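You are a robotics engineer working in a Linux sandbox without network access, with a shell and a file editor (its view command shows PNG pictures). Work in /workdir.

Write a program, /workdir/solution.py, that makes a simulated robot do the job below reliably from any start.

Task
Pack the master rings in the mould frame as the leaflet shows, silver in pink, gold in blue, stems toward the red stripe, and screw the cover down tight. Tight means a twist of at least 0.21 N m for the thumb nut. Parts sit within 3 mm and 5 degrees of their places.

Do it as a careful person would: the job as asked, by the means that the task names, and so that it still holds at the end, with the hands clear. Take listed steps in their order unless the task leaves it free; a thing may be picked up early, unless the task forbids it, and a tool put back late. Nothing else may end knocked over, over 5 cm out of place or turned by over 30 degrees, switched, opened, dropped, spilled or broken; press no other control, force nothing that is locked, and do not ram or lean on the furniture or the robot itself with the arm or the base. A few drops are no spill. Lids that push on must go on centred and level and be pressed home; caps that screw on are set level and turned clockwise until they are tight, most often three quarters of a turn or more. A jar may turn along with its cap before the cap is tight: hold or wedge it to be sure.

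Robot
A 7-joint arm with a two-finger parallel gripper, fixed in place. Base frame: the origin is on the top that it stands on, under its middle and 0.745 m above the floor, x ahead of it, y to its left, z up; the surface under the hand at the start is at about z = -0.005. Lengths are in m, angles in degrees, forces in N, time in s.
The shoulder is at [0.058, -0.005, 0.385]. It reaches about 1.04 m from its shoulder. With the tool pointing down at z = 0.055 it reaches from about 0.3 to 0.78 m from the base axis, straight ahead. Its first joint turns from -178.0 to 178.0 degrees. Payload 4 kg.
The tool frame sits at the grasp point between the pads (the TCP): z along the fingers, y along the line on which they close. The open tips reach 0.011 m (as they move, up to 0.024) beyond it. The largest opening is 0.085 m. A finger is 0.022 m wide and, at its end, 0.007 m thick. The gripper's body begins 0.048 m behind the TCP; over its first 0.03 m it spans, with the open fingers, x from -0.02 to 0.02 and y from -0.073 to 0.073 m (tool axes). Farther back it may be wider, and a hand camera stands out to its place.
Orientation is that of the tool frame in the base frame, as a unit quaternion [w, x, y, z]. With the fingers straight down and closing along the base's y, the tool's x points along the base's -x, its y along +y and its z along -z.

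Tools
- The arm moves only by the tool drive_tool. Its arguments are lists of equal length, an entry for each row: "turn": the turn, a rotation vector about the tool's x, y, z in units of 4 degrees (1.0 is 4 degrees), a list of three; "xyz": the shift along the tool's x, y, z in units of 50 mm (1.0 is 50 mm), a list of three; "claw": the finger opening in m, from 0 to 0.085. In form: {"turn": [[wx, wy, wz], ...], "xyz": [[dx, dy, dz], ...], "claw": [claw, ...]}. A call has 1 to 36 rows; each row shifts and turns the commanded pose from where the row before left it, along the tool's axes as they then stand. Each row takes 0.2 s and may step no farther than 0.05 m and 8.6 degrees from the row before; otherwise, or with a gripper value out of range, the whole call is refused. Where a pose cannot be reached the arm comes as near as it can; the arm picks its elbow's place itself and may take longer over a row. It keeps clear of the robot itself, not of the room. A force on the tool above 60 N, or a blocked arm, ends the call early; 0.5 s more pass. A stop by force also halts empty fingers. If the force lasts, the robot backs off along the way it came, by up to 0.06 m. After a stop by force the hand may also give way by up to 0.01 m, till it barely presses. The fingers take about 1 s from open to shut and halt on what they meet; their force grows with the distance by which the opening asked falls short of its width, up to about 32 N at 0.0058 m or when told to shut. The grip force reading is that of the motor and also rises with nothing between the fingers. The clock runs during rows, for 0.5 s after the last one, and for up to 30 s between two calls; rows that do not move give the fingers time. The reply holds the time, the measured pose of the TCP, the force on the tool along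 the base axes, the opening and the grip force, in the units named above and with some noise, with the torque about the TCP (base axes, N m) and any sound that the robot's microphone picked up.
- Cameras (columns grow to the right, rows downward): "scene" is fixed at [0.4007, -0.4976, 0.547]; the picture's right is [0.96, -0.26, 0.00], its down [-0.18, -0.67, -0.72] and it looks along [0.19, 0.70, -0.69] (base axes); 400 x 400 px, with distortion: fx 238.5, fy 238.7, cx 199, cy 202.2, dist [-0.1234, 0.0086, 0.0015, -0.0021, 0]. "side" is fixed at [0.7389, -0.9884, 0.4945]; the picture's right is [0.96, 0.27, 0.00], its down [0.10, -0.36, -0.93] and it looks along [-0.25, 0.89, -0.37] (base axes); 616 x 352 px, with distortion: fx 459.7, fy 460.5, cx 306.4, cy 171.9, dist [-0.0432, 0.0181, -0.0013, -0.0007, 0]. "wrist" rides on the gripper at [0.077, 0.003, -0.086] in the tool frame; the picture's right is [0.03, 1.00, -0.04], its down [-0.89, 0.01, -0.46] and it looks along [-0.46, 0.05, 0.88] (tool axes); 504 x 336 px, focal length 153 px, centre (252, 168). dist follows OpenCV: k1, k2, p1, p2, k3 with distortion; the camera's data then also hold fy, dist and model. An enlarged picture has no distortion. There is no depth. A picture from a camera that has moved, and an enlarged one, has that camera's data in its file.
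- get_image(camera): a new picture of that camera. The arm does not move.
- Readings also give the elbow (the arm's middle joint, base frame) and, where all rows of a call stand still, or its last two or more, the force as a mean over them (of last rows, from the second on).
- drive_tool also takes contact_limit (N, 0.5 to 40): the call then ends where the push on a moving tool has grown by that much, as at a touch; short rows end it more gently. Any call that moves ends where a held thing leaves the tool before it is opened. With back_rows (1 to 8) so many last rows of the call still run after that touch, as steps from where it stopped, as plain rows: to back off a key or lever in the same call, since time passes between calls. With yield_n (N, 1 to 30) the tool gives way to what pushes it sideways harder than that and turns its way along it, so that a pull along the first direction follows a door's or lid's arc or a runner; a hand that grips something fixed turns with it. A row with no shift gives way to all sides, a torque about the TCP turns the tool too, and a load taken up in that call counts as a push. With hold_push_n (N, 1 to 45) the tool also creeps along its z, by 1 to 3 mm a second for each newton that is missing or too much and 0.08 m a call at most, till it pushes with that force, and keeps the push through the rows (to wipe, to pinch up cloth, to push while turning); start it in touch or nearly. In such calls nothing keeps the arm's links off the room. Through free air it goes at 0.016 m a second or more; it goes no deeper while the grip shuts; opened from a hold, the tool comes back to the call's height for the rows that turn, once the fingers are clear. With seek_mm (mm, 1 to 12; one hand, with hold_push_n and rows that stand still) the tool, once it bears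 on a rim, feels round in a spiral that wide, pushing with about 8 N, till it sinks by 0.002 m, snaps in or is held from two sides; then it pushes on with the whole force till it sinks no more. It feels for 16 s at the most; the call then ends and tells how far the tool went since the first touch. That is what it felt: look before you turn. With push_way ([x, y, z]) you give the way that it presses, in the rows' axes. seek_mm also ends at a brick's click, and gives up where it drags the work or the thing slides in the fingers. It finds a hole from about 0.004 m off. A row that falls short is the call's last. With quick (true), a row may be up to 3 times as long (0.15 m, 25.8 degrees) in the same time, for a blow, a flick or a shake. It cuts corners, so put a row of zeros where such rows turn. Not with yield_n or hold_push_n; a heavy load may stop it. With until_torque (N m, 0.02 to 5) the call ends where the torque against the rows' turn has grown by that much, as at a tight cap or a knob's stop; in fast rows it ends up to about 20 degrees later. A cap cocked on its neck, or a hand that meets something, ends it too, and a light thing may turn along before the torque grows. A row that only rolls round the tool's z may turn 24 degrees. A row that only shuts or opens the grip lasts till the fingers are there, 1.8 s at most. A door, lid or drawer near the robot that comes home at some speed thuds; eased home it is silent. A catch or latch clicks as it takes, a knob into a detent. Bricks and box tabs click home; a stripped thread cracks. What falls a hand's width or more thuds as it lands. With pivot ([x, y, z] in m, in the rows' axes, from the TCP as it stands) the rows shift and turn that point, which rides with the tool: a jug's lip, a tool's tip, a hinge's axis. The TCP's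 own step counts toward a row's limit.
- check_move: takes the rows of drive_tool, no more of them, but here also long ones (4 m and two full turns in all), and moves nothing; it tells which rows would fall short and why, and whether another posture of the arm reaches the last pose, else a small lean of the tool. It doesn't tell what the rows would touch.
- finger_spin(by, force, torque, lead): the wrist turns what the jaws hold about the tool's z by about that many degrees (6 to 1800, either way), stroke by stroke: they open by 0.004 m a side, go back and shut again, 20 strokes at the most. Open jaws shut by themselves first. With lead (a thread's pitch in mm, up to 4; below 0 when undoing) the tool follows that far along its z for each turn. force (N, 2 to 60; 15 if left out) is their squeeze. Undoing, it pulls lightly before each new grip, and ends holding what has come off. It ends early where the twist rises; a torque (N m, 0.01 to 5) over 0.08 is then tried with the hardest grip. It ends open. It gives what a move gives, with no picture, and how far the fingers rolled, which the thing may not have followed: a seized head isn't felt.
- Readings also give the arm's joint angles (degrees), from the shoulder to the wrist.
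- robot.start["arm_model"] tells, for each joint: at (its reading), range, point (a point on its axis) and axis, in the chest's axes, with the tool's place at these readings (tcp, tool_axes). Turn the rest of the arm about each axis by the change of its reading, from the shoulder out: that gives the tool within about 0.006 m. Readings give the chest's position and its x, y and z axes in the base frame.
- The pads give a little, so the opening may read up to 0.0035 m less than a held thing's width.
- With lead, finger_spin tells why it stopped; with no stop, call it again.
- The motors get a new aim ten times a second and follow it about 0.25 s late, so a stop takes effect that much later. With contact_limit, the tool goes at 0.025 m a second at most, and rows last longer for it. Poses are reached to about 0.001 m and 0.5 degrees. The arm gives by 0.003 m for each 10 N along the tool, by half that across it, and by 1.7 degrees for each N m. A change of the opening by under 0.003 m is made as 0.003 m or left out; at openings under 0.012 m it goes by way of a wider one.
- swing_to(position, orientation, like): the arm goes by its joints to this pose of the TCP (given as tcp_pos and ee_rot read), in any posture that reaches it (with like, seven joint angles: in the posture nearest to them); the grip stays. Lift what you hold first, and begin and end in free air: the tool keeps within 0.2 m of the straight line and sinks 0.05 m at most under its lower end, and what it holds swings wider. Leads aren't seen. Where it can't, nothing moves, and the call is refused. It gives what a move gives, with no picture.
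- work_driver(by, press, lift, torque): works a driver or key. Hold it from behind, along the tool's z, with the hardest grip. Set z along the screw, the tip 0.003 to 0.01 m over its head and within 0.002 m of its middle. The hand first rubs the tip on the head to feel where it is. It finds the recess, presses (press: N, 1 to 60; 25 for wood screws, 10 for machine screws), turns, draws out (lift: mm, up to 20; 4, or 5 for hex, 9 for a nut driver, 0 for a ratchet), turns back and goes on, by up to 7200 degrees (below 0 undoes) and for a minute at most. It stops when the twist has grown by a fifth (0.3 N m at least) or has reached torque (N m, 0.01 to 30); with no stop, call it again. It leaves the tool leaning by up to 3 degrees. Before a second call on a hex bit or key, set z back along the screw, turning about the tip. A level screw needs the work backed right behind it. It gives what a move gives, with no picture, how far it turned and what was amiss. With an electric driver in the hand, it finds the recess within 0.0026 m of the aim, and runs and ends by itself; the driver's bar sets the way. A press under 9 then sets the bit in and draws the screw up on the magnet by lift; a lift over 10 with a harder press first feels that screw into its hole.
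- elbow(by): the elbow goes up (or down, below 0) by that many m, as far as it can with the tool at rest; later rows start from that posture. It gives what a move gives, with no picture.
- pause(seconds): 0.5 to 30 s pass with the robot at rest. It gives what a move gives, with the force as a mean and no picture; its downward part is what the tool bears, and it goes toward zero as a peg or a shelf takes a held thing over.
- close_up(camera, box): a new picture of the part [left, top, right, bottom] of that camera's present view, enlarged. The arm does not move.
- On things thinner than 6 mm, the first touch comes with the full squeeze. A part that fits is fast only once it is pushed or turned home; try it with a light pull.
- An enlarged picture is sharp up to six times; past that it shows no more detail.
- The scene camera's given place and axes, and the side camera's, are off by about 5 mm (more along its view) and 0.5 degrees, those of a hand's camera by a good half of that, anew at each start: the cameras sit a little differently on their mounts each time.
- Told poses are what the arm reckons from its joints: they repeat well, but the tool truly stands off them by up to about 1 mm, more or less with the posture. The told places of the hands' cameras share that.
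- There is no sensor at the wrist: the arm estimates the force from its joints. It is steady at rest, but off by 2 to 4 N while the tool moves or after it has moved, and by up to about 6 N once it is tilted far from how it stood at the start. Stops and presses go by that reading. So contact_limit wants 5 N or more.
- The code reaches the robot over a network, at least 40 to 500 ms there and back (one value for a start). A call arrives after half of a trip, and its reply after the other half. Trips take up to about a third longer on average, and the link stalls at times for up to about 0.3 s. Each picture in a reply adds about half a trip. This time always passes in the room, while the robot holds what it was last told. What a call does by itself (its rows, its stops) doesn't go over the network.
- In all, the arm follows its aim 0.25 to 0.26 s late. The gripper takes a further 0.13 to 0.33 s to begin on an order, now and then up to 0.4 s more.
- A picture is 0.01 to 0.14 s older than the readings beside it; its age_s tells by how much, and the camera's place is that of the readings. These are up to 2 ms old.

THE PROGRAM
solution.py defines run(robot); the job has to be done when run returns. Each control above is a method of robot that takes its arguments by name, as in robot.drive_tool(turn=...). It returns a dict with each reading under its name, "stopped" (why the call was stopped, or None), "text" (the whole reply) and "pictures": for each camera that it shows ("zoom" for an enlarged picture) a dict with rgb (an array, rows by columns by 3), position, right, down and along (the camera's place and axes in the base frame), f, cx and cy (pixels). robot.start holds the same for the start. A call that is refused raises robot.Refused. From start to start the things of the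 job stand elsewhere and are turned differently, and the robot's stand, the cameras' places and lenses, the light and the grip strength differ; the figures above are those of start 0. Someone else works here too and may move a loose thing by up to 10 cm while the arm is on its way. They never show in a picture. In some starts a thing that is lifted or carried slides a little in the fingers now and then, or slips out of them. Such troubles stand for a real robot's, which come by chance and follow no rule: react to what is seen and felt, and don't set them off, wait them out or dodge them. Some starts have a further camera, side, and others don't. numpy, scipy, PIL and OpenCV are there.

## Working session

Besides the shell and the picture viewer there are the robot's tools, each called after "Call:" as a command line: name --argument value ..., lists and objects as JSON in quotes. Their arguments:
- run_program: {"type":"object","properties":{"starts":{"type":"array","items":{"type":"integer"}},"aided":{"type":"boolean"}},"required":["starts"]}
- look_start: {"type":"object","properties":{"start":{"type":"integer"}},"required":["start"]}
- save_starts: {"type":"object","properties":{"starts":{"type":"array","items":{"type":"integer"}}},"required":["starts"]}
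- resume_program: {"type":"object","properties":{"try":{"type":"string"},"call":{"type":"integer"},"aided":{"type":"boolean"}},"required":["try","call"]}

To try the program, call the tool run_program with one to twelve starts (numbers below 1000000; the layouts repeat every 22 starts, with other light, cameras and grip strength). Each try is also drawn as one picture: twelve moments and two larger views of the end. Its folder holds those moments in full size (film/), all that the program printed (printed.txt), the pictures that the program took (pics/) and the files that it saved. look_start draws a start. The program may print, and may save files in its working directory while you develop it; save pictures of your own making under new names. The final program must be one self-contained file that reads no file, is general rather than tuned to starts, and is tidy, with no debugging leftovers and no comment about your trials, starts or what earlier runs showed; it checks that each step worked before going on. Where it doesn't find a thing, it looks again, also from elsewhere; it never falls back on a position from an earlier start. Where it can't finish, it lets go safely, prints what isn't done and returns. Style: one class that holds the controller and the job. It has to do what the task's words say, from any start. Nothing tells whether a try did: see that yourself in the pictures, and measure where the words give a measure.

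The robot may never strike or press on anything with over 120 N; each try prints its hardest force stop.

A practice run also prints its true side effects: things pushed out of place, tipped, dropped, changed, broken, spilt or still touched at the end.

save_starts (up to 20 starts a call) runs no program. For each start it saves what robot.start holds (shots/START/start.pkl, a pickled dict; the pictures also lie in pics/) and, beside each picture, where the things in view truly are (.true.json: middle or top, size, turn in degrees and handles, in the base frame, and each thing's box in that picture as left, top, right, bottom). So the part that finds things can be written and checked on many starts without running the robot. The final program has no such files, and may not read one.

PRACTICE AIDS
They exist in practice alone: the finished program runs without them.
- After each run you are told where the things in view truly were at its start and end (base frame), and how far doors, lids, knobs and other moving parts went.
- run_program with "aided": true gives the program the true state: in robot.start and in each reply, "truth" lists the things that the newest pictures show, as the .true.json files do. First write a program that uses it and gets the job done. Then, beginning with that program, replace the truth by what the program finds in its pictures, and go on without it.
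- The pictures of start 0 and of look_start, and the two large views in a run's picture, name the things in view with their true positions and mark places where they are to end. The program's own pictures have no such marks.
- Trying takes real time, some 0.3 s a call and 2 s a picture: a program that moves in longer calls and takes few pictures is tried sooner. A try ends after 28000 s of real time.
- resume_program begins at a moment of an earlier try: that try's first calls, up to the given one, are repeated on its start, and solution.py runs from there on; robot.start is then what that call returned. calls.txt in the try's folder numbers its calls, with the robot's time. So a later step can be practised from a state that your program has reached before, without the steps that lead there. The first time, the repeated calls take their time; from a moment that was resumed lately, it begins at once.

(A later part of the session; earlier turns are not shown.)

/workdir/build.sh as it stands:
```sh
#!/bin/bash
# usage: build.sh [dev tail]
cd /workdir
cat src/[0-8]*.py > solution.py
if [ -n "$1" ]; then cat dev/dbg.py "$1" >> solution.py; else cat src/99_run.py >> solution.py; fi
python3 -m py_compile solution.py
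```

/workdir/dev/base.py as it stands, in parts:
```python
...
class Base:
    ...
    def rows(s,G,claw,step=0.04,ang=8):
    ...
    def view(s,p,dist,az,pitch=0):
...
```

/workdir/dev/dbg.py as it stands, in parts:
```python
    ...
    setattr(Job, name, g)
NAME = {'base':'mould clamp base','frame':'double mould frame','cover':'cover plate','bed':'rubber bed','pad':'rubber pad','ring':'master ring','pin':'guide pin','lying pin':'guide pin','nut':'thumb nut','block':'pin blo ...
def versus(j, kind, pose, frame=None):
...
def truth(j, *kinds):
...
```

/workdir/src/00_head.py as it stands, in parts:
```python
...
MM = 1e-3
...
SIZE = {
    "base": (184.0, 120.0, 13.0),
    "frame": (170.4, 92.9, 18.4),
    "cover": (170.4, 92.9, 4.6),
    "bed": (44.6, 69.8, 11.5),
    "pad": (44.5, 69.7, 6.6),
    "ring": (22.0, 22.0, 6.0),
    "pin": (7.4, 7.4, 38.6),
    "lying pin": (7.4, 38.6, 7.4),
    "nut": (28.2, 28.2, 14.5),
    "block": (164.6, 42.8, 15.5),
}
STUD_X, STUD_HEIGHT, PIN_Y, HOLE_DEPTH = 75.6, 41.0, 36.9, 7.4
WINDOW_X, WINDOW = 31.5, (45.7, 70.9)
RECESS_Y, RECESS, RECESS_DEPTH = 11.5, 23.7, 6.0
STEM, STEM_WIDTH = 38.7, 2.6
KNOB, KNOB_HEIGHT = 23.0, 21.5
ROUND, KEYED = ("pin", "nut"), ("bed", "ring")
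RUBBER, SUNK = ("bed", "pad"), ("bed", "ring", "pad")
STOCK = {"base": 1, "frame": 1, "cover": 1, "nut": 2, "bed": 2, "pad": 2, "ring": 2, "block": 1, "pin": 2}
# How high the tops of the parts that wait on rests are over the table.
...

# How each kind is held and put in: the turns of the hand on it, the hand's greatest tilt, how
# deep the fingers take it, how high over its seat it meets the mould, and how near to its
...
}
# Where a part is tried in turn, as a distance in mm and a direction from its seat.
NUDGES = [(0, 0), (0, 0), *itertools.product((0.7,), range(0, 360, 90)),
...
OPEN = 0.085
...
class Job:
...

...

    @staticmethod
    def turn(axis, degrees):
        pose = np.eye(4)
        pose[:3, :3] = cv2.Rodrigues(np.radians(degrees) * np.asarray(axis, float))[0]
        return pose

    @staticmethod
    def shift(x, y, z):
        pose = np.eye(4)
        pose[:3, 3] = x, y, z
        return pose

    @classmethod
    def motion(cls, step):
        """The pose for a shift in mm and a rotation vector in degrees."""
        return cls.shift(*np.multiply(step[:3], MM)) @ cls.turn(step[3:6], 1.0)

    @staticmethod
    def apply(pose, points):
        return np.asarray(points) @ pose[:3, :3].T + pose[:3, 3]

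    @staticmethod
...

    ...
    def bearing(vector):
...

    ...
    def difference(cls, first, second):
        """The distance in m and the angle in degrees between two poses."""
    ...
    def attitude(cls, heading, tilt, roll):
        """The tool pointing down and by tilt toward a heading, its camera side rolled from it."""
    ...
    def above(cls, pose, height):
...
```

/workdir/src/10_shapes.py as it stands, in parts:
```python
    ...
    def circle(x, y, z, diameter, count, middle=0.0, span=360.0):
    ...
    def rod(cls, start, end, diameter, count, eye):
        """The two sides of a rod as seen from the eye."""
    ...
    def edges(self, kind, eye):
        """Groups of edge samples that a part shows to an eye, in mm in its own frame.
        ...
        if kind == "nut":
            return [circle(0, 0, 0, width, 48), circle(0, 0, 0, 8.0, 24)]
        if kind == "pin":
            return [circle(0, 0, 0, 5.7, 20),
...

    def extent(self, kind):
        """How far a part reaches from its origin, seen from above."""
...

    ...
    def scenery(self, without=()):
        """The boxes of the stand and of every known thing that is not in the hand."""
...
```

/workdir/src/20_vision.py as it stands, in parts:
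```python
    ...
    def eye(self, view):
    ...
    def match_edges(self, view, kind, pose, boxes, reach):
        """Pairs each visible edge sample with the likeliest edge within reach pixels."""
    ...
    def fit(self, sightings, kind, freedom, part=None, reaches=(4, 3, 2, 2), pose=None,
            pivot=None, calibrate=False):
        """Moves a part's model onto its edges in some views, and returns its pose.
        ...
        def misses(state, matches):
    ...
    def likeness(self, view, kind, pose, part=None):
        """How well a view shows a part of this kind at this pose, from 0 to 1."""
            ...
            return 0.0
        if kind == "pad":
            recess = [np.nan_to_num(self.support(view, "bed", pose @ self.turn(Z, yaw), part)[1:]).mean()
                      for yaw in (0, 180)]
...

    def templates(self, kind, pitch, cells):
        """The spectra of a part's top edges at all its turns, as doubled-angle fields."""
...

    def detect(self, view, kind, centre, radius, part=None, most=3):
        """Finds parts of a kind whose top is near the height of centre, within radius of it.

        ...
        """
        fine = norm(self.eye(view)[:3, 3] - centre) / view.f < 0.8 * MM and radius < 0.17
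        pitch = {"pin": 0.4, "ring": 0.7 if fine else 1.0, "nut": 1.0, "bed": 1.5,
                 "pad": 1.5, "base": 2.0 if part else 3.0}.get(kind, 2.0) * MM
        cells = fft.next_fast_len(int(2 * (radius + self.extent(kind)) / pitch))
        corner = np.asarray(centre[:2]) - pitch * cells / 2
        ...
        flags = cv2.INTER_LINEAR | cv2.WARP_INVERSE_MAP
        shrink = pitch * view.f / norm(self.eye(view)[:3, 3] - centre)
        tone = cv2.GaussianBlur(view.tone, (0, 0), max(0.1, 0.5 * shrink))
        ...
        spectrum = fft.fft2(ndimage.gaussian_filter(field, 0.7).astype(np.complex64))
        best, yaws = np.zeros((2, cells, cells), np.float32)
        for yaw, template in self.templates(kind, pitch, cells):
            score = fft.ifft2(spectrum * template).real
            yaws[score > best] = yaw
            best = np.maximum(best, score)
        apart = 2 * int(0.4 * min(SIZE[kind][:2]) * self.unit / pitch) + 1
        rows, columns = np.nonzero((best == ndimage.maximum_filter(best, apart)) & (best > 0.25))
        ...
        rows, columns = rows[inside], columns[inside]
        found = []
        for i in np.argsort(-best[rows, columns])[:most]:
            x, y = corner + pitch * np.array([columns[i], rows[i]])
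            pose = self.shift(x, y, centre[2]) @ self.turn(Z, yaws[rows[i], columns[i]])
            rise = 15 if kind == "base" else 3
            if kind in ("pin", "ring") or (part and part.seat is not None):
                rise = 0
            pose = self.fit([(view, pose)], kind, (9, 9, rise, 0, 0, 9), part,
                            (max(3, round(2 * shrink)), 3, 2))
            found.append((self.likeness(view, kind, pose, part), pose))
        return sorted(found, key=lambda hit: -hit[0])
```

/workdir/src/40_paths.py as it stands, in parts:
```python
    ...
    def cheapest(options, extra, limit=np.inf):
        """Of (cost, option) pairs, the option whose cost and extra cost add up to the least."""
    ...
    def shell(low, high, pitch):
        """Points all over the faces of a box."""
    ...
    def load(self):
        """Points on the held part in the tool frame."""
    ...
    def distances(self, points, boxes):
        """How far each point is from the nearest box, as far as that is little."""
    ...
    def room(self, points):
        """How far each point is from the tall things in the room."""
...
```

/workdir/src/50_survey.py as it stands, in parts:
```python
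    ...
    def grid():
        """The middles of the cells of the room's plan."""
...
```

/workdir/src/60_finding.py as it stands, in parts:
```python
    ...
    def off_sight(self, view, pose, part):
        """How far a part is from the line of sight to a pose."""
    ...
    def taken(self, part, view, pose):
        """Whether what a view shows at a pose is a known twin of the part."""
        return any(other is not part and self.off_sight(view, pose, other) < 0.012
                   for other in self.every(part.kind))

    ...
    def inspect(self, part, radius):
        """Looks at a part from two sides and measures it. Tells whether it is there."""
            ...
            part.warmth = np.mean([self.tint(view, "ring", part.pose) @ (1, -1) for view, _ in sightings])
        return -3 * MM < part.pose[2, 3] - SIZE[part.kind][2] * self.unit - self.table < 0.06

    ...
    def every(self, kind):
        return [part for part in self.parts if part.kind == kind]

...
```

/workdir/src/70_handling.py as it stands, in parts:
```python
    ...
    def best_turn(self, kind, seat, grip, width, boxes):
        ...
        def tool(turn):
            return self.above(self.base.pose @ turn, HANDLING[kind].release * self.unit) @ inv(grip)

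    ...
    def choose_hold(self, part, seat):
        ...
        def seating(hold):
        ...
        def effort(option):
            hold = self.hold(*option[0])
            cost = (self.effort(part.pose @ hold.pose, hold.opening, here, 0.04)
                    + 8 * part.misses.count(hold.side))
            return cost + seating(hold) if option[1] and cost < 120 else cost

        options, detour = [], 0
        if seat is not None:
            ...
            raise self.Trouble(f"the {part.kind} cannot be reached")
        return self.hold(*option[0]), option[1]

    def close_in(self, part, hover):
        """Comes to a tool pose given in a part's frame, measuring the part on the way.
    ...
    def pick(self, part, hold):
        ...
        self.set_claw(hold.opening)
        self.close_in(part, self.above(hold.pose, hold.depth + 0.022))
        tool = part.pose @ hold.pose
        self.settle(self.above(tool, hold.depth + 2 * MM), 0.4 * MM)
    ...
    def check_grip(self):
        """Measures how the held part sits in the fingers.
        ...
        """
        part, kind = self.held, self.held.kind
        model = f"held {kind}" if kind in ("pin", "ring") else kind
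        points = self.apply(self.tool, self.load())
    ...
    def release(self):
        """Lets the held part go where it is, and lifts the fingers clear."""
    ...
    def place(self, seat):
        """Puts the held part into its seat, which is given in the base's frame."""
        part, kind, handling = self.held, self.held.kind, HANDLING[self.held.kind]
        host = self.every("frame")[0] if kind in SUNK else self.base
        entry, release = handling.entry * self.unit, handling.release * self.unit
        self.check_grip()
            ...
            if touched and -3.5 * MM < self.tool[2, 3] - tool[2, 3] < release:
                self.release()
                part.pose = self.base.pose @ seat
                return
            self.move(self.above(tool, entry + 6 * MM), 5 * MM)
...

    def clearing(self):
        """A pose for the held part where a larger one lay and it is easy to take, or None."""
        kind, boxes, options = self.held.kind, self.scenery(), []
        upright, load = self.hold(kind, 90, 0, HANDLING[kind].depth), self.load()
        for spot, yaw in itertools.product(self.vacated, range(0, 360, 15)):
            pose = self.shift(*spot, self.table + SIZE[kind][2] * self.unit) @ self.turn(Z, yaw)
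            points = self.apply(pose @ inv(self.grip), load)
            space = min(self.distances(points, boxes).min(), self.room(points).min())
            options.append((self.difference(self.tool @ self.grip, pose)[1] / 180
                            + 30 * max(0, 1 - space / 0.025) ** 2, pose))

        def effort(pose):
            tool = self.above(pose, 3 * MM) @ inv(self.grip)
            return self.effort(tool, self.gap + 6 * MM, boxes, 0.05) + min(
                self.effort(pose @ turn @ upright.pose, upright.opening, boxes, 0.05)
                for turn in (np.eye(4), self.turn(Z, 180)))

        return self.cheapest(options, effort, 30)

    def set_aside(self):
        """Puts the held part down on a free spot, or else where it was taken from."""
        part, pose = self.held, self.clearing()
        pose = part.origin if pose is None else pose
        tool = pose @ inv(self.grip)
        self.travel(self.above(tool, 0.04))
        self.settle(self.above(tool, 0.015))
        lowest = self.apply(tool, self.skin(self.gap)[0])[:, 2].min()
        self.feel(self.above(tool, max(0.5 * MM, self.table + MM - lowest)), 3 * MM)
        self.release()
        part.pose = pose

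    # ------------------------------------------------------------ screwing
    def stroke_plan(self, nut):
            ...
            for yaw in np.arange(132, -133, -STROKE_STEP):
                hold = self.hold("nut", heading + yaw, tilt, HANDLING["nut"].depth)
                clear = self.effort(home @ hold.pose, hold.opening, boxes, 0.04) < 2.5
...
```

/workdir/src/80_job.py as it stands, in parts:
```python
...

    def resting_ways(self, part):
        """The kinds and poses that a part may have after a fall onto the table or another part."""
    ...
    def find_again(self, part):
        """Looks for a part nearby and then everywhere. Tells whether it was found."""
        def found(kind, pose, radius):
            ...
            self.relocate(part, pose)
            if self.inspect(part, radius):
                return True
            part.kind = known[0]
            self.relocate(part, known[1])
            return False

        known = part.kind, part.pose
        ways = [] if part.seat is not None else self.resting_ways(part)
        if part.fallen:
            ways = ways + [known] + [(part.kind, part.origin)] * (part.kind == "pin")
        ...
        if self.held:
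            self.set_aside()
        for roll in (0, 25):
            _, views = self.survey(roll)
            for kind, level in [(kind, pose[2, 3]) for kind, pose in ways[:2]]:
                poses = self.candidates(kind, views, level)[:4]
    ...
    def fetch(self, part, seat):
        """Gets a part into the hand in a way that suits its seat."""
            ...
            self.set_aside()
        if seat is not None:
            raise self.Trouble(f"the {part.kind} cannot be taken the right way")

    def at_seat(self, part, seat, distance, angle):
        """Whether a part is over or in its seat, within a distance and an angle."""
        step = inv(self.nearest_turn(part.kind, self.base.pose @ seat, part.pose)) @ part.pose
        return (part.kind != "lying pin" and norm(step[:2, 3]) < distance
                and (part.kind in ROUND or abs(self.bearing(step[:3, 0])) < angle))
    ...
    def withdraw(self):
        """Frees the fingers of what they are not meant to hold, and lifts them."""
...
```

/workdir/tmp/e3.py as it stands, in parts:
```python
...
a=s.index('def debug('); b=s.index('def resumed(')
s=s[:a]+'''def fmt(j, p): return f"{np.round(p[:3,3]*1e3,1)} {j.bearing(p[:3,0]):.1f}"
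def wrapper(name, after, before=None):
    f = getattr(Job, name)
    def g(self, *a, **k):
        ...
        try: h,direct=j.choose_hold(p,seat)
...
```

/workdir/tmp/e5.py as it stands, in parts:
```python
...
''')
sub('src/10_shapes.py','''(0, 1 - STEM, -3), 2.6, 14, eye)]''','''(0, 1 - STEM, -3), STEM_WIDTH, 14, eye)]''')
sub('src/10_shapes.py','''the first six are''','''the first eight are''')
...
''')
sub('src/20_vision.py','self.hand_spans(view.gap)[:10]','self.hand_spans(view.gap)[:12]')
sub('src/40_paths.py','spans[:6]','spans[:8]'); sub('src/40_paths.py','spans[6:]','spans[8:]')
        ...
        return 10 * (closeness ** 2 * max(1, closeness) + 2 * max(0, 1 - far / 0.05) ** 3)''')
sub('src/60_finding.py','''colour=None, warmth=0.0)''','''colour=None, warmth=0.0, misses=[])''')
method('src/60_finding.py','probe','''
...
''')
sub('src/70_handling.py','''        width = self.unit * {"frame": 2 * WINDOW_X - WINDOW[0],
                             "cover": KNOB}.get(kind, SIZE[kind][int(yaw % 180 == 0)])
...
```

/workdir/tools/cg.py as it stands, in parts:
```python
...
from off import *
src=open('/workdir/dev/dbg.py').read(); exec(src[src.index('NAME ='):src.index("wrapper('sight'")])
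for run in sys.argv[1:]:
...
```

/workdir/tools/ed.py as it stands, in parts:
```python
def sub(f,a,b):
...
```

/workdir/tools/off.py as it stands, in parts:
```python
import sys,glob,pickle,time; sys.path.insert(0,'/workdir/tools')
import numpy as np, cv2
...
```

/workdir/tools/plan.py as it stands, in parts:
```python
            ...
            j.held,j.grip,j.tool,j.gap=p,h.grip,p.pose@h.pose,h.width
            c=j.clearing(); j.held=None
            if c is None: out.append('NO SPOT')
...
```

View /workdir/tmp/a.png

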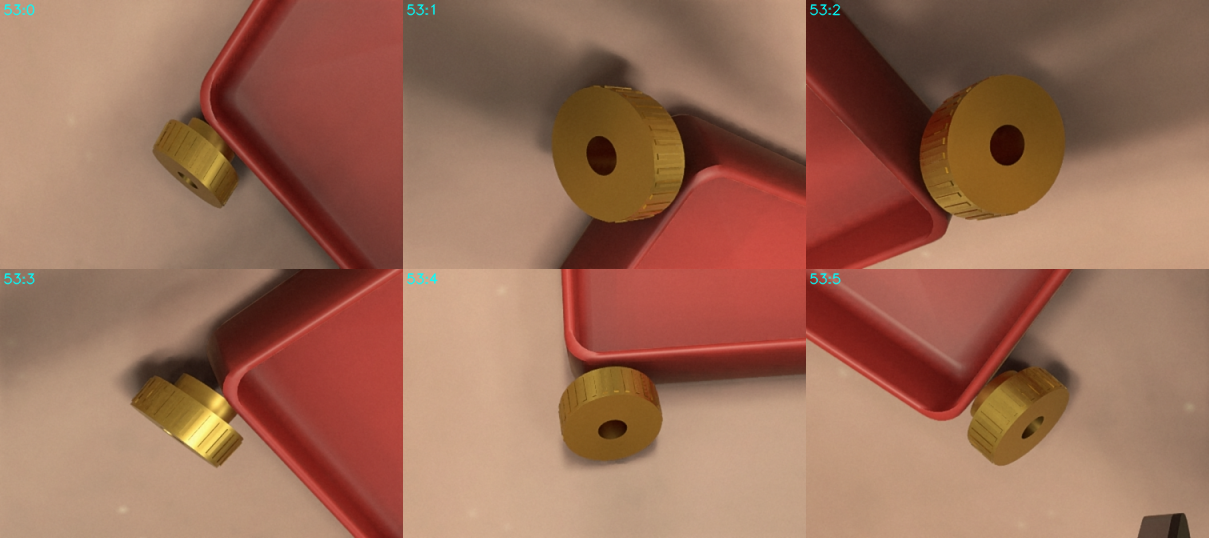

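```bash
cd /workdir && cat tools/ed.py; cp -r src /workdir/tmp/src_e5; cat > tmp/e6.py <<'E'
import sys; sys.path.insert(0,'/workdir/tools')
from ed import *
sub('00_head','''    "nut": (28.2, 28.2, 14.5),
''','''    "nut": (28.2, 28.2, 14.5),
    "tumbled nut": (28.2, 28.2, 14.5),
''')
sub('00_head','''KNOB, KNOB_HEIGHT = 23.0, 21.5
ROUND, KEYED = ("pin", "nut"), ("bed", "ring")''','''KNOB, KNOB_HEIGHT = 23.0, 21.5
HEAD_HEIGHT, HUB, BORE = 9.0, 15.0, 8.0
ROUND, KEYED = ("pin", "nut", "tumbled nut"), ("bed", "ring")''')
sub('10_shapes','''            return [circle(0, 0, 0, width, 48), circle(0, 0, 0, 8.0, 24)]
''','''            return [circle(0, 0, 0, width, 48), circle(0, 0, 0, BORE, 24)]
        if kind == "tumbled nut":
            return [self.nut_edges(eye)]
''')
sub('10_shapes','''    def extent(self, kind):''','''    def nut_edges(self, eye):
        """The edge samples of a nut that its own body does not hide from an eye."""
        width, _, height = SIZE["nut"]
        rims = ((0, width), (0, BORE), (HEAD_HEIGHT, width), (height, HUB), (height, BORE))
        model = np.vstack([self.circle(0, 0, -depth, diameter, 14 + int(diameter)) for depth, diameter in rims]
                          + [self.rod(0 * Z, -HEAD_HEIGHT * Z, width, 4, eye),
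                             self.rod(-HEAD_HEIGHT * Z, -height * Z, HUB, 3, eye)])
        rays = eye - model[:, :3]
        steps = model[:, :3] + np.arange(1, 28)[:, None, None] * rays / norm(rays, axis=1, keepdims=True)
        depth = -steps[..., 2]
        body = np.where(depth < HEAD_HEIGHT, width, HUB) * (depth > 0) * (depth < height)
        return model[np.all(2 * norm(steps[..., :2], axis=2) > body - 0.3, axis=0)]

    def extent(self, kind):''')
E
python3 tmp/e6.py; cat > tmp/t1.py <<'E'
import sys; sys.path.insert(0,'/workdir/tools')
from off import *
import off
S=pickle.load(open('/workdir/runs/032_start53/shots.pkl','rb'))
j,_=restore(S,0); V=[restore(S,k)[1] for k in range(6)]
nut=[p for p in j.every('nut') if p.seat is None][0]
best=[]
for az in range(0,360,15):
    p=j.shift(.58,-.286,.01)@j.turn(Z,az)@j.turn(Y,68)@j.shift(0,0,7.25*j.unit)
    best.append((np.mean([j.likeness(v,'tumbled nut',p,nut) for v in V]),az,p))
s,az,p=max(best,key=lambda b:b[0]); print(s,az)
for H in (8,8.5,9,9.5,10):
  row=[]
  for D in (13,14,15,16,17):
    off.ns['HEAD_HEIGHT']=H; off.ns['HUB']=D
    ps=[j.fit([(v,p)],'tumbled nut',(9,9,9,15,15,0),nut,(12,8,6,4,3,2)) for v in V]
    row.append(np.mean([ (lambda m:np.minimum(m.miss,2)[m.seen].mean())(j.match_edges(v,'tumbled nut',q,[],3)) for v,q in zip(V,ps)]))
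  print(H,np.array(row))
E
python3 tmp/t1.py
```

```text
def sub(f,a,b):
    f='/workdir/'+f; s=open(f).read(); assert s.count(a)==1,(f,a,s.count(a)); open(f,'w').write(s.replace(a,b))
def method(f,name,text):
    """replace a whole method"""
    import re
    f='/workdir/'+f; s=open(f).read()
    m=re.search(r'(    @\w+\n)?    def '+name+r'\(.*?(?=\n    @|\n    def |\n    # ---|\Z)',s,re.S); assert m,name
    open(f,'w').write(s[:m.start()]+text.strip('\n')+'\n'+s[m.end():] if text else s[:m.start()-1]+s[m.end():])
0.4583333333333333 150
8 [1.164 1.164 1.164 1.164 1.164]
8.5 [1.164 1.164 1.164 1.164 1.164]
9 [1.164 1.164 1.164 1.164 1.164]
9.5 [1.164 1.164 1.164 1.164 1.164]
10 [1.164 1.164 1.164 1.164 1.164]Traceback (most recent call last):
  File "/workdir/tmp/e6.py", line 3, in <module>
    sub('00_head','''    "nut": (28.2, 28.2, 14.5),
    ~~~^^^^^^^^^^^^^^^^^^^^^^^^^^^^^^^^^^^^^^^^^^^^
    ''','''    "nut": (28.2, 28.2, 14.5),
    ^^^^^^^^^^^^^^^^^^^^^^^^^^^^^^^^^^^^^
        "tumbled nut": (28.2, 28.2, 14.5),
        ^^^^^^^^^^^^^^^^^^^^^^^^^^^^^^^^^^
    ''')
    ^^^^
  File "/workdir/tools/ed.py", line 2, in sub
    f='/workdir/'+f; s=open(f).read(); assert s.count(a)==1,(f,a,s.count(a)); open(f,'w').write(s.replace(a,b))
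                       ~~~~^^^
FileNotFoundError: [Errno 2] No such file or directory: '/workdir/00_head'
```

```bash
cd /workdir && sed -i "s#f='/workdir/'+f;#f='/workdir/'+(f if '.' in f else 'src/'+f+'.py');#" tools/ed.py && python3 tmp/e6.py && python3 tmp/t1.py
```

```text
0.6079459267041902 150
8 [0.89  0.894 0.87  0.856 0.823]
8.5 [0.84  0.843 0.826 0.798 0.792]
9 [0.79  0.771 0.765 0.764 0.745]
9.5 [0.599 0.61  0.607 0.586 0.571]
10 [0.602 0.602 0.607 0.637 0.584]
```

```bash
cd /workdir && cat >> tmp/t1.py <<'E'
E
sed -i 's/for H in (8,8.5,9,9.5,10)/for H in (9.4,9.6,9.8,10)/; s/for D in (13,14,15,16,17)/for D in (15,16,16.5,17,17.5,18,19)/' tmp/t1.py; cat >> tmp/t1.py <<'E'
off.ns['HEAD_HEIGHT']=9.7; off.ns['HUB']=16.5
ps=[j.fit([(v,p)],'tumbled nut',(9,9,9,15,15,0),nut,(12,8,6,4,3,2)) for v in V]
q=j.fit(list(zip(V,ps)),'tumbled nut',(9,9,9,15,15,0),nut,(12,8,6,4,3,2))
ps=[j.fit([(v,q)],'tumbled nut',(9,9,9,15,15,0),nut,(6,4,3,2)) for v in V]
for q in ps: print(q[:3,3]*1e3,np.degrees(np.arccos(q[2,2])),j.bearing(q[:3,2]))
grid([overlay(j,v,'tumbled nut',q,None,nut,.8) for v,q in zip(V,ps)],3,'/workdir/tmp/a.png',1,list('012345'))
E
python3 tmp/t1.py
```

```text
0.6079459267041902 150
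9.4 [0.627 0.608 0.61  0.61  0.61  0.653 0.678]
9.6 [0.586 0.561 0.561 0.537 0.535 0.56  0.616]
9.8 [0.589 0.578 0.564 0.54  0.516 0.512 0.57 ]
10 [0.607 0.637 0.595 0.584 0.579 0.568 0.59 ]
[ 574.087 -283.158   13.297] 68.37272467700727 155.3366767466842
[ 573.531 -282.723   13.704] 68.74206128455704 155.4383997506019
[ 572.989 -283.753   13.299] 68.59951636715238 155.44541938810826
[ 575.903 -281.965   15.567] 68.7084007901954 155.32368108263975
[ 573.327 -283.017   14.403] 68.68898118992377 155.27365008788377
[ 573.068 -284.273   14.918] 68.62961419910478 155.16041456153306
```

View /workdir/tmp/a.png

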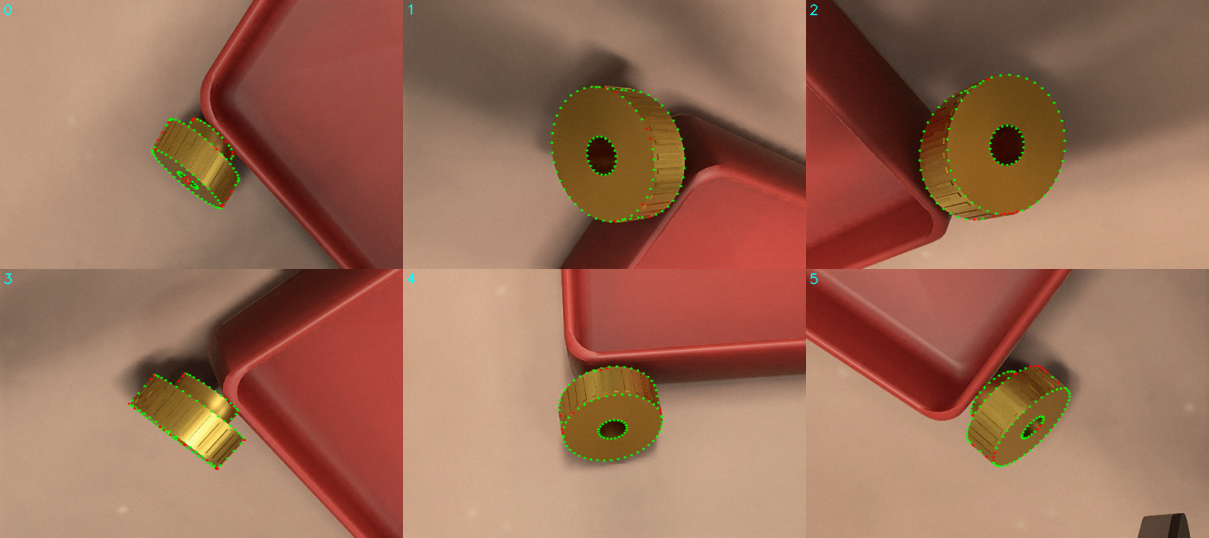

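```bash
cd /workdir && cat > tmp/e7.py <<'E'
import sys; sys.path.insert(0,'/workdir/tools')
from ed import *
sub('00_head','HEAD_HEIGHT, HUB, BORE = 9.0, 15.0, 8.0','HEAD_HEIGHT, HUB, BORE = 9.7, 17.5, 8.0')
sub('00_head','''    "pad": (44.5, 69.7, 6.6),
''','''    "upturned bed": (44.6, 69.8, 11.5),
    "pad": (44.5, 69.7, 6.6),
''')
sub('00_head','''RUBBER, SUNK = ("bed", "pad"), ("bed", "ring", "pad")
''','''RUBBER, SUNK = ("bed", "upturned bed", "pad"), ("bed", "ring", "pad")
# What a part may become by a fall.
TOPPLED = {"pin": ("lying pin",), "nut": ("tumbled nut",), "bed": ("bed", "upturned bed")}
''')
s=open('/workdir/src/00_head.py').read()
a=s.index('# How each kind is held'); b=s.index('# Where a part is tried')
s=s[:a]+'''# How each kind is held: the turns of the hand on it, the fingers' offsets along it, how deep
# they take it, and the greatest tilt of the hand for seating it (degrees and mm).
Handling = namedtuple("Handling", "yaws offsets depth tilt")
ANY_WAY, ACROSS = range(0, 360, 15), (90, 270)
HANDLING = {
    "pin": Handling(ANY_WAY, (0,), 12.0, 50),
    "lying pin": Handling(ACROSS, (10, -10), 5.2, 65),
    "frame": Handling(ACROSS, (0,), 15.0, 40),
    "bed": Handling(ACROSS, (0, 8, -8, 15, -15), 4.5, 25),
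    "upturned bed": Handling(ACROSS, (0, 15, -15), 9.0, -1),
    "ring": Handling(ACROSS, (0,), 3.7, 15),
    "pad": Handling(ACROSS, (0, 8, -8, 15, -15), 3.3, 10),
    "cover": Handling(ANY_WAY, (0,), 15.0, 40),
    "nut": Handling(ANY_WAY, (0,), 9.0, 50),
    "tumbled nut": Handling(ACROSS, (5, -6), 12.0, -1),
    "upturned nut": Handling(ANY_WAY, (0,), 7.0, -1),
}
# How high over its seat a part meets the mould, and how near it has to get to be let go (mm).
ENTRY = {"pin": (HOLE_DEPTH, 2.5), "frame": (STUD_HEIGHT, 5.0), "bed": (18.4, 15.0),
         "ring": (RECESS_DEPTH, 5.8), "pad": (6.9, 5.4), "cover": (22.6, 4.0), "nut": (9.0, 4.0)}
'''+s[b:]
open('/workdir/src/00_head.py','w').write(s)

# vision
method('20_vision','templates','''
    def outlines(self, kind, pitch, eye):
        """The turns in which a part is sought, each with its edges as they seem to lie on the level.

        Points (in mm) and tangents are complex numbers.
        """
        if kind == "tumbled nut":
            flatten = np.array([1, 1j, -(eye[0] + 1j * eye[1]) / eye[2]])
            for lean in range(0, 181, 18):
                for yaw in np.linspace(0, 360, 2 + int(20 * np.sin(np.radians(lean))))[1:]:
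                    turn = self.turn(Z, yaw) @ self.turn(Y, lean)
                    model = self.nut_edges(eye @ turn[:3, :3] / self.unit)
                    yield turn, *(model.reshape(-1, 2, 3) @ (flatten @ turn[:3, :3])).T
            return
        model = np.vstack(self.edges(kind, 1e4 * Z))
        model = model[(np.abs(model[:, 2]) < 4) & (np.abs(model[:, 5]) < 0.1)]
        points, along = model[:, :2] @ (1, 1j), model[:, 3:5] @ (1, 1j)
        if kind == "ring":
            points, along = np.r_[points + 1.1j * along, points - 1.1j * along], np.tile(along, 2)
        span = 0 if kind in ROUND else 360 if kind in (*KEYED, "base") else 180
        count = max(1, int(np.radians(span) * np.abs(points).max() * self.unit / pitch / 2.5))
        for yaw in np.arange(count) * span / count:
            spin = np.exp(1j * np.radians(yaw))
            yield self.turn(Z, yaw), points * spin, along * spin

    @staticmethod
    def template(points, along, cells):
        """The spectrum of an outline on a grid, as a field of its normals' doubled angles."""
        image, at = np.zeros((cells, cells), np.complex64), np.round(points)
        np.add.at(image, (at.imag.astype(int), at.real.astype(int)), -np.exp(2j * np.angle(along)) / len(along))
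        return np.conj(fft.fft2(image))
''')
sub('20_vision','''        fine = norm(self.eye(view)[:3, 3] - centre) / view.f < 0.8 * MM and radius < 0.17
        pitch = {"pin": 0.4, "ring": 0.7 if fine else 1.0, "nut": 1.0, "bed": 1.5,
                 "pad": 1.5, "base": 2.0 if part else 3.0}.get(kind, 2.0) * MM
''','''        eye = self.eye(view)[:3, 3] - centre
        if kind == "tumbled nut" and radius > 0.3 * norm(eye):
            spots = [centre, *self.circle(*centre, np.sqrt(3) * radius, 6)[:, :3]]
            found = [hit for spot in spots for hit in self.detect(view, kind, spot, radius / 2, part, 2)]
            return sorted(found, key=lambda hit: -hit[0])
        fine = norm(eye) / view.f < 0.8 * MM and radius < 0.17
        pitch = {"pin": 0.4, "ring": 0.7 if fine else 1.0, "bed": 1.5, "pad": 1.5, "frame": 2.0,
                 "cover": 2.0, "block": 2.0, "base": 2.0 if part else 3.0}.get(kind, 1.0) * MM
''')
sub('20_vision','shrink = pitch * view.f / norm(self.eye(view)[:3, 3] - centre)','shrink = pitch * view.f / norm(eye)')
sub('20_vision','''        best, yaws = np.zeros((2, cells, cells), np.float32)
        for yaw, template in self.templates(kind, pitch, cells):
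            score = fft.ifft2(spectrum * template).real
            yaws[score > best] = yaw
            best = np.maximum(best, score)
''','''        best, which = np.zeros((cells, cells), np.float32), np.zeros((cells, cells), int)
        outlines = list(self.outlines(kind, pitch, eye))
        for index, (_, points, along) in enumerate(outlines):
            score = fft.ifft2(spectrum * self.template(points * self.unit / pitch, along, cells)).real
            which[score > best] = index
            best = np.maximum(best, score)
''')
sub('20_vision','''            pose = self.shift(x, y, centre[2]) @ self.turn(Z, yaws[rows[i], columns[i]])
            rise = 15 if kind == "base" else 3
            if kind in ("pin", "ring") or (part and part.seat is not None):
                rise = 0
            pose = self.fit([(view, pose)], kind, (9, 9, rise, 0, 0, 9), part,
                            (max(3, round(2 * shrink)), 3, 2))
''','''            pose = self.shift(x, y, centre[2]) @ outlines[which[rows[i], columns[i]]][0]
            pose = self.fit([(view, pose)], kind, (9, 9, rise, lean, lean, 9), part,
                            (reach,) * (3 if lean else 1) + (3, 2))
''')
sub('20_vision','''        found = []
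        for i in np.argsort''','''        found, reach, lean = [], max(3, round(2 * shrink)), 15 * (kind == "tumbled nut")
        rise = {"base": 15, "tumbled nut": 9, "pin": 0, "ring": 0}.get(kind, 3)
        rise *= part is None or part.seat is None
        for i in np.argsort''')
sub('20_vision','''        if kind == "pad":
            recess''','''        if kind == "tumbled nut":
            score = score ** 2
        if kind in ("pad", "upturned bed"):
            recess''')

# finding
sub('60_finding','''        return any(other is not part and self.off_sight(view, pose, other) < 0.012
                   for other in self.every(part.kind))''','''        return any(other is not part and self.off_sight(view, pose, other) < 0.012
                   for other in self.every("pad" if part.kind == "upturned bed" else part.kind))''')
sub('60_finding','''        return [part for part in self.parts if part.kind == kind]''','''        return [part for part in self.parts if part.kind.endswith(kind.split()[-1])]''')
sub('60_finding','''        return -3 * MM < part.pose[2, 3] - SIZE[part.kind][2] * self.unit - self.table < 0.06''',
'''        height = SIZE[part.kind][2] * self.unit * max(0, part.pose[2, 2])
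        return -3 * MM < part.pose[2, 3] - height - self.table < 0.06''')

# handling
method('70_handling','hold','''
    def hold(self, part, yaw, tilt, depth, offset=0.0, skew=0.0):
        """A way to hold a part: the tool's pose on it, and the width between the fingers.

        offset moves the fingers along the part; by skew the part turns as they close.
        """
        kind = part.kind.split()[-1]
        widths = {"frame": 2 * WINDOW_X - WINDOW[0], "cover": KNOB,
                  "ring": STEM_WIDTH if offset else SIZE["ring"][0]}
        width = self.unit * widths.get(kind, SIZE[kind][int(yaw % 180 == 0)])
        pose, tip = self.attitude(yaw, tilt, 0), self.tip(width)
        face = self.apply(pose, self.shell((-0.011, 0, tip - 0.038), (0.011, 0, tip), MM))
        top = face[:, 2].min() + depth * MM
        pose[:3, 3] = *-face[face[:, 2] < top, :2].mean(axis=0), -top
        pose = self.shift(0, offset * self.unit, KNOB_HEIGHT * self.unit * (kind == "cover")) @ pose
        righted, size = np.eye(4), np.multiply(SIZE[part.kind], self.unit)
        if part.kind == "tumbled nut":
            axis = part.pose[:3, 2]
            top = part.pose[:3, 3] + (Z - axis) * HEAD_HEIGHT / 2 * self.unit
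            pose = inv(part.pose) @ self.shift(*top) @ self.turn(Z, self.bearing(axis) - 90) @ pose
        elif part.kind == "lying pin":
            righted = self.shift(*size * (0, np.sign(offset), -1) / 2) @ self.turn(X, -90 * np.sign(offset))
        elif part.kind == "upturned bed":
            righted = self.above(self.turn(X, 180), -size[2])
        spare = (8 if kind == "ring" else 12) * MM + 0.03 * np.sin(np.radians(abs(skew)))
        return SimpleNamespace(kind=kind, pose=self.turn(Z, skew) @ pose, grip=inv(pose) @ righted,
                               width=width, opening=np.clip(width + spare, 0.0125, OPEN),
                               depth=depth * MM, side=(yaw, offset))
''')
sub('70_handling','HANDLING[kind].release * self.unit) @ inv(grip)','ENTRY[kind][1] * self.unit) @ inv(grip)')
method('70_handling','styles','''
    @staticmethod
    def styles(part, direct):
        """The arguments of hold, with their costs, for seating a part directly or for shifting it."""
        kind = "upturned nut" if part.pose[2, 2] < -0.98 else part.kind
        handling, skews = HANDLING[kind], (0,)
        sides = [(abs(offset) / 20, yaw, offset) for yaw in handling.yaws for offset in handling.offsets]
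        if kind in ("bed", "pad") and not direct:
            sides, skews = sides + [(5, 0, 0), (5, 180, 0)], (0, 8, -8, 15, -15)
        if kind == "ring":
            sides += [(12, yaw, -24) for yaw in handling.yaws]
            sides += [] if direct else [(4, yaw, 0) for yaw in (55, 125, 235, 305)]
        for (cost, yaw, offset), skew, tilt in itertools.product(sides, skews, range(-40, 66, 5)):
            if not direct or abs(tilt) <= handling.tilt:
                depth = handling.depth + min(abs(tilt) / 20, 1.5)
                if kind in RUBBER and not direct:
                    depth = 9.0
                if kind == "ring" and offset:
                    depth = 5.0
                yield cost + max(tilt / 10, -tilt / 6) + abs(skew) / 4, (yaw, tilt, depth, offset, skew)
''')
sub('70_handling','''            hold = self.hold(*option[0])
            cost = (self.effort(part.pose @ hold.pose, hold.opening, here, 0.04)
                    + 8 * part.misses.count(hold.side))
''','''            hold = self.hold(part, *option[0])
            upright_tilt = self.bearing((-hold.grip[2, 2], hold.grip[0, 2]))
            cost = (self.effort(part.pose @ hold.pose, hold.opening, here, 0.04)
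                    + 8 * part.misses.count(hold.side) + max(0, upright_tilt - 75, -60 - upright_tilt) / 3)
''')
sub('70_handling','''        if seat is not None:
            direct = sorted(self.styles(part.kind, True))
            options += [(cost, (style, True)) for cost, style in direct]
            detour = 10 + min(20, *(seating(self.hold(*style)) for _, style in direct[:10]))
        if "pin" not in part.kind:
            options += [(cost + detour, (style, False)) for cost, style in self.styles(part.kind, False)]
''','''        if seat is not None and direct:
            options += [(cost, (style, True)) for cost, style in direct]
            detour = 10 + min(20, *(seating(self.hold(part, *style)) for _, style in direct[:10]))
        if "pin" not in part.kind:
            options += [(cost + detour, (style, False)) for cost, style in self.styles(part, False)]
''')
sub('70_handling','options, detour = [], 0','options, detour, direct = [], 0, sorted(self.styles(part, True))')
sub('70_handling','return self.hold(*option[0]), option[1]','return self.hold(part, *option[0]), option[1]')
sub('70_handling','''        self.close_in(part, self.above(hold.pose, hold.depth + 0.022))
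''','''        self.close_in(part, inv(part.pose) @ self.above(part.pose @ hold.pose, hold.depth + 0.022))
''')
sub('70_handling','''        part, kind, handling = self.held, self.held.kind, HANDLING[self.held.kind]
''','''        part, kind = self.held, self.held.kind
''')
sub('70_handling','entry, release = handling.entry * self.unit, handling.release * self.unit','entry, release = np.multiply(ENTRY[kind], self.unit)')
method('70_handling','clearing','''
    def clearing(self):
        """A pose for the held part where a larger one lay and it is easy to take, or None.

        If the hand cannot turn it right way up, it is stood on edge so that it tips that way.
        """
        kind, boxes, options = self.held.kind, self.scenery(), []
        upright, load = self.hold(self.held, 90, 0, HANDLING[kind].depth), self.apply(inv(self.grip), self.load())
        leans = (0, 25, -25, 50, -50, 70, -70, 90, -90) if self.grip[2, 2] > -0.8 and kind in TOPPLED else (0,)
        for spot, yaw, lean in itertools.product(self.vacated, ANY_WAY, leans):
            pose = self.shift(*spot, 0) @ self.turn(Z, yaw) @ self.turn(self.grip[1, :3], lean)
            pose[2, 3] = self.table - self.apply(pose, load)[:, 2].min()
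            points = self.apply(pose, load)
            space = min(self.distances(points, boxes).min(), self.room(points).min())
            options.append((self.difference(self.tool @ self.grip, pose)[1] / 180 + (lean / 30) ** 2
                            + 30 * max(0, 1 - space / 0.025) ** 2, pose))

        def effort(pose):
            cost = self.effort(self.above(pose, 3 * MM) @ inv(self.grip), self.gap + 6 * MM, boxes, 0.05)
            level = self.resting(pose, kind, 0)
            return cost if cost > 30 else cost + min(
                self.effort(level @ turn @ upright.pose, upright.opening, boxes, 0.05)
                for turn in (np.eye(4), self.turn(Z, 180)))

        return self.cheapest(options, effort, 30)

    def resting(self, pose, kind, floor):
        """Where a part lies flat under a pose, on something that is floor mm high."""
        height = self.table + (floor + SIZE[kind][2]) * self.unit
        return self.shift(*pose[:2, 3], height) @ self.turn(Z, self.bearing(pose[:3, 0]))
''')
sub('70_handling','''        self.release()
        part.pose = pose
''','''        self.release()
        part.pose, part.fallen = pose, pose[2, 2] < 0.99
''')
sub('70_handling','self.hold("nut", heading','self.hold(nut, heading')

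# job
method('80_job','resting_ways','')
sub('80_job','''            if self.inspect(part, radius):
                return True
''','''            if self.inspect(part, radius):
                if kind == "tumbled nut" and part.pose[2, 2] > 0.99:
                    part.kind, part.pose = "nut", self.shift(*part.pose[:3, 3])
                return True
''')
sub('80_job','''        ways = [] if part.seat is not None else self.resting_ways(part)
''','''        kinds = TOPPLED.get(part.kind.split()[-1], (part.kind,)) * (part.seat is None)
        ways = [(kind, self.resting(part.pose, kind, floor)) for floor in (0, 14, 30) for kind in kinds]
''')
sub('80_job','''            self.set_aside()
        if seat is not None:''','''            self.set_aside()
            if part.fallen and not self.find_again(part):
                break
        if seat is not None:''')
sub('80_job','part.kind != "lying pin" and','part.kind in STOCK and')
sub('dev/dbg.py',"'nut':'thumb nut',","'nut':'thumb nut','tumbled nut':'thumb nut','upturned bed':'rubber bed',")
E
python3 tmp/e7.py && grep -n "resting_ways\|\.release\b\|\.entry\|hold(" src/*.py tools/plan.py | cut -c1-150; head -12 src/80_job.py
```

```text
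src/70_handling.py:4:    def hold(self, part, yaw, tilt, depth, offset=0.0, skew=0.0):
src/70_handling.py:79:    def choose_hold(self, part, seat):
src/70_handling.py:87:            hold = self.hold(part, *option[0])
src/70_handling.py:96:            detour = 10 + min(20, *(seating(self.hold(part, *style)) for _, style in direct[:10]))
src/70_handling.py:102:        return self.hold(part, *option[0]), option[1]
src/70_handling.py:203:                self.release()
src/70_handling.py:215:        upright, load = self.hold(self.held, 90, 0, HANDLING[kind].depth), self.apply(inv(self.grip), self.load())
src/70_handling.py:248:        self.release()
src/70_handling.py:261:                hold = self.hold(nut, heading + yaw, tilt, HANDLING["nut"].depth)
src/80_job.py:47:            hold, direct = self.choose_hold(part, seat)
tools/plan.py:31:        p=ps[0]; seat=j.shift(*np.multiply(seat,j.unit)); goal=j.above(j.base.pose@seat,HANDLING[kind].release*j.unit)
tools/plan.py:33:        try: h,direct=j.choose_hold(p,seat)
tools/plan.py:44:            else: p.pose=c; h,direct=j.choose_hold(p,seat); out.append(f"-> r{np.linalg.norm(p.pose[:2,3]-SHOULDER[:2]):.2f} {desc(j,

    # ------------------------------------------------------------- the job

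    def find_again(self, part):
        """Looks for a part nearby and then everywhere. Tells whether it was found."""
        def found(kind, pose, radius):
            part.kind = kind
            self.relocate(part, pose)
            if self.inspect(part, radius):
                if kind == "tumbled nut" and part.pose[2, 2] > 0.99:
                    part.kind, part.pose = "nut", self.shift(*part.pose[:3, 3])
                return True
```

```bash
cd /workdir && cat > tmp/e8.py <<'E'
import sys; sys.path.insert(0,'/workdir/tools')
from ed import *
sub('70_handling','''self.bearing(axis) - 90) @ pose
''','''self.bearing(axis) - 90) @ pose
            righted = self.turn(Z, self.bearing(pose[:3, 1]))
''')
sub('70_handling','''            if not direct or abs(tilt) <= handling.tilt:
''','''            if kind == "upturned bed" and offset * tilt * (180 - yaw) > 0:
                continue
            if not direct or abs(tilt) <= handling.tilt:
''')
sub('00_head','Handling(ACROSS, (0, 15, -15), 9.0, -1)','Handling(ACROSS, (15, -15), 9.0, -1)')
sub('tools/plan.py','HANDLING[kind].release','ENTRY[kind][1]')
E
python3 tmp/e8.py; cat > tmp/t2.py <<'E'
import sys; sys.path.insert(0,'/workdir/tools')
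from off import *
for run,ks,rad in (('032_start53',range(6),.02),('031_start53',range(189,203),.14)):
  S=pickle.load(open(f'/workdir/runs/{run}/shots.pkl','rb'))
  for k in ks:
    j,v=restore(S,k); nut=[p for p in j.every('nut') if p.seat is None][0]; nut.kind='tumbled nut'
    t=time.time(); c=np.array([.589,-.209,.011]) if rad>.1 else np.array([.58,-.286,.011])
    H=j.detect(v,'tumbled nut',c,rad,nut,5)
    print(k,S[k]['who'][-30:],f'{time.time()-t:.1f}s',' | '.join(f"{s:.2f} {np.round(p[:3,3]*1e3)} {np.degrees(np.arccos(p[2,2])):.0f} {j.bearing(p[:3,2]):.0f}" for s,p in H[:3]))
E
python3 tmp/t2.py
```

```text
0 look 0.1s 
1 look 0.1s 0.88 [ 574. -283.   14.] 69 155 | 0.31 [ 594. -284.   11.] 78 -125
2 look 0.1s 0.96 [ 573. -284.   13.] 69 155
3 look 0.1s 0.80 [ 575. -283.   14.] 69 155
4 look 0.1s 0.98 [ 573. -283.   15.] 69 155
5 look 0.1s 0.86 [ 573. -283.   13.] 68 155
189 /find_again/inspect/sight/look 0.9s 0.77 [ 573. -283.   13.] 68 155 | 0.51 [ 464. -191.   15.] 68 -156 | 0.41 [ 625. -137.   21.] 105 -129
190 /find_again/inspect/sight/look 0.9s 0.29 [ 524. -165.   24.] 124 26 | 0.27 [ 571. -278.    8.] 88 148 | 0.25 [ 648. -134.   11.] 84 141
191 /find_again/inspect/sight/look 0.9s 0.85 [ 574. -283.   13.] 69 155 | 0.58 [661. -93.  11.] 58 51 | 0.49 [ 554. -355.    7.] 76 -32
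192 /find_again/inspect/sight/look 0.9s 0.33 [ 641. -293.   18.] 82 55 | 0.19 [ 501. -202.    5.] 121 -66 | 0.17 [ 664. -133.    5.] 111 -39
193 /find_again/inspect/sight/look 0.9s 0.68 [ 574. -283.   13.] 68 155 | 0.45 [658. -96.  22.] 72 51 | 0.31 [ 627. -135.   12.] 77 51
194 /find_again/inspect/sight/look 0.9s 0.45 [663. -95.  21.] 94 51 | 0.43 [624. -96.  17.] 78 141 | 0.40 [ 443. -148.   11.] 51 -155
195 /find_again/inspect/sight/look 0.9s 0.72 [ 574. -283.   12.] 68 156 | 0.44 [658. -96.  24.] 73 51 | 0.32 [623. -93.   9.] 89 141
196 /find_again/inspect/sight/look 1.3s 0.38 [ 580. -318.    7.] 98 -32 | 0.36 [ 619. -319.   40.] 104 -124 | 0.23 [ 628. -294.   12.] 92 50
197 /find_again/inspect/sight/look 1.7s 0.98 [ 573. -283.   14.] 68 155 | 0.39 [ 568. -315.   11.] 107 145 | 0.36 [ 635. -310.   -4.] 105 -121
198 /find_again/inspect/sight/look 0.9s 0.69 [ 574. -283.   13.] 69 155 | 0.47 [658. -96.  27.] 72 51 | 0.33 [ 623. -302.   10.] 78 -121
199 /find_again/inspect/sight/look 0.9s 0.48 [ 492. -158.    5.] 81 -155 | 0.37 [ 498. -218.   17.] 118 -67 | 0.36 [ 637. -327.    6.] 90 -121
200 l/find_again/survey/sweep/look 0.3s 0.73 [ 647. -307.    7.] 128 59 | 0.69 [ 610. -281.   11.] 125 60 | 0.58 [ 563. -307.   11.] 134 160
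201 l/find_again/survey/sweep/look 0.2s 
202 l/find_again/survey/sweep/look 0.2s 
```

```bash
cd /workdir && cat > tmp/body.py <<'E'
def body(j):
    nut = [p for p in j.every('nut') if p.seat is None][0]
    print(j.find_again(nut), nut.kind)
    seat = j.shift(*np.multiply(j.steps[0][2], j.unit))
    for k in range(3):
        try:
            j.fetch(nut, seat); break
        except j.Trouble as e:
            print(e); j.withdraw(); truth(j, 'nut'); print(j.find_again(nut), nut.kind)
    j.check_grip(); truth(j, 'nut')
E
python3 tools/resume.py 031_start53 935 tmp/body.py
```

```text
(no output)
```

Call:
resume_program --try "031_start53" --call 935 --aided true

```text
start 53: the program ran to its end; ended at 1684 s after 89 calls; force stops 0; side effects: mould nut1 is still touched; picture: runs/033_start53/film.png
truly, at the start (base frame, m): mould clamp base middle [0.325, 0.03, 0.022], turned -38.0 degrees; double mould frame middle [0.226, 0.25, 0.005], turned -12.0 degrees; cover plate middle [0.295, -0.161, 0.009], turned -46.0 degrees; guide pin middle [0.432, -0.072, 0.019], turned 51.0 degrees; rubber bed middle [0.324, 0.498, 0.002], turned -166.0 degrees; master ring middle [0.406, 0.096, 0.02], turned -52.0 degrees; rubber pad middle [0.014, 0.313, 0.01], turned -27.0 degrees; guide pin middle [0.448, -0.106, 0.019], turned 26.0 degrees; rubber bed middle [0.174, -0.069, 0.002], turned 48.0 degrees; master ring middle [0.37, 0.151, 0.02], turned -57.0 degrees; rubber pad middle [0.646, -0.112, 0.01], turned -39.0 degrees; thumb nut middle [0.579, -0.035, 0.003], turned -21.0 degrees; thumb nut middle [0.589, -0.209, 0.003], turned -45.0 degrees; pin block middle [0.458, -0.128, 0.004], turned -66.0 degrees; wooden block middle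 [0.646, -0.112, 0.002], turned -39.0 degrees; scrap tray middle [0.624, -0.363, 0.008], turned -31.0 degrees
truly, at the end (base frame, m): mould clamp base middle [0.325, 0.03, 0.022], turned -38.0 degrees; double mould frame middle [0.326, 0.03, 0.018], turned -38.0 degrees; cover plate middle [0.326, 0.03, 0.04], turned -38.0 degrees; thumb nut middle [0.384, -0.015, 0.039], turned -42.0 degrees; thumb nut middle [0.28, 0.234, 0.038], turned -76.0 degrees; ring rest middle [0.399, 0.132, 0.009], turned -57.0 degrees; leaflet middle [0.548, 0.24, 0.123], turned -46.0 degrees; wooden block middle [0.014, 0.313, 0.002], turned -27.0 degrees; pin block middle [0.458, -0.128, 0.004], turned -66.0 degrees; talc jar middle [0.202, 0.662, 0.046], turned -18.0 degrees
True tumbled nut
the fingers do not get round the tumbled nut
   b nut [74.   1.  29.9] -4 0   b nut [395.1 -92.6   0.9] -57 68 | z 100.6 gap 0.04 [0.4, -0.7, -1.9]
True tumbled nut
   b nut [74.   1.  29.9] -4 0   b nut [-160.9  133.7   28.9] -38 0 | z 61.6 gap 0.0285 [0.4, 0.5, -1.3]
real 85 cpu 12 MB 212
```

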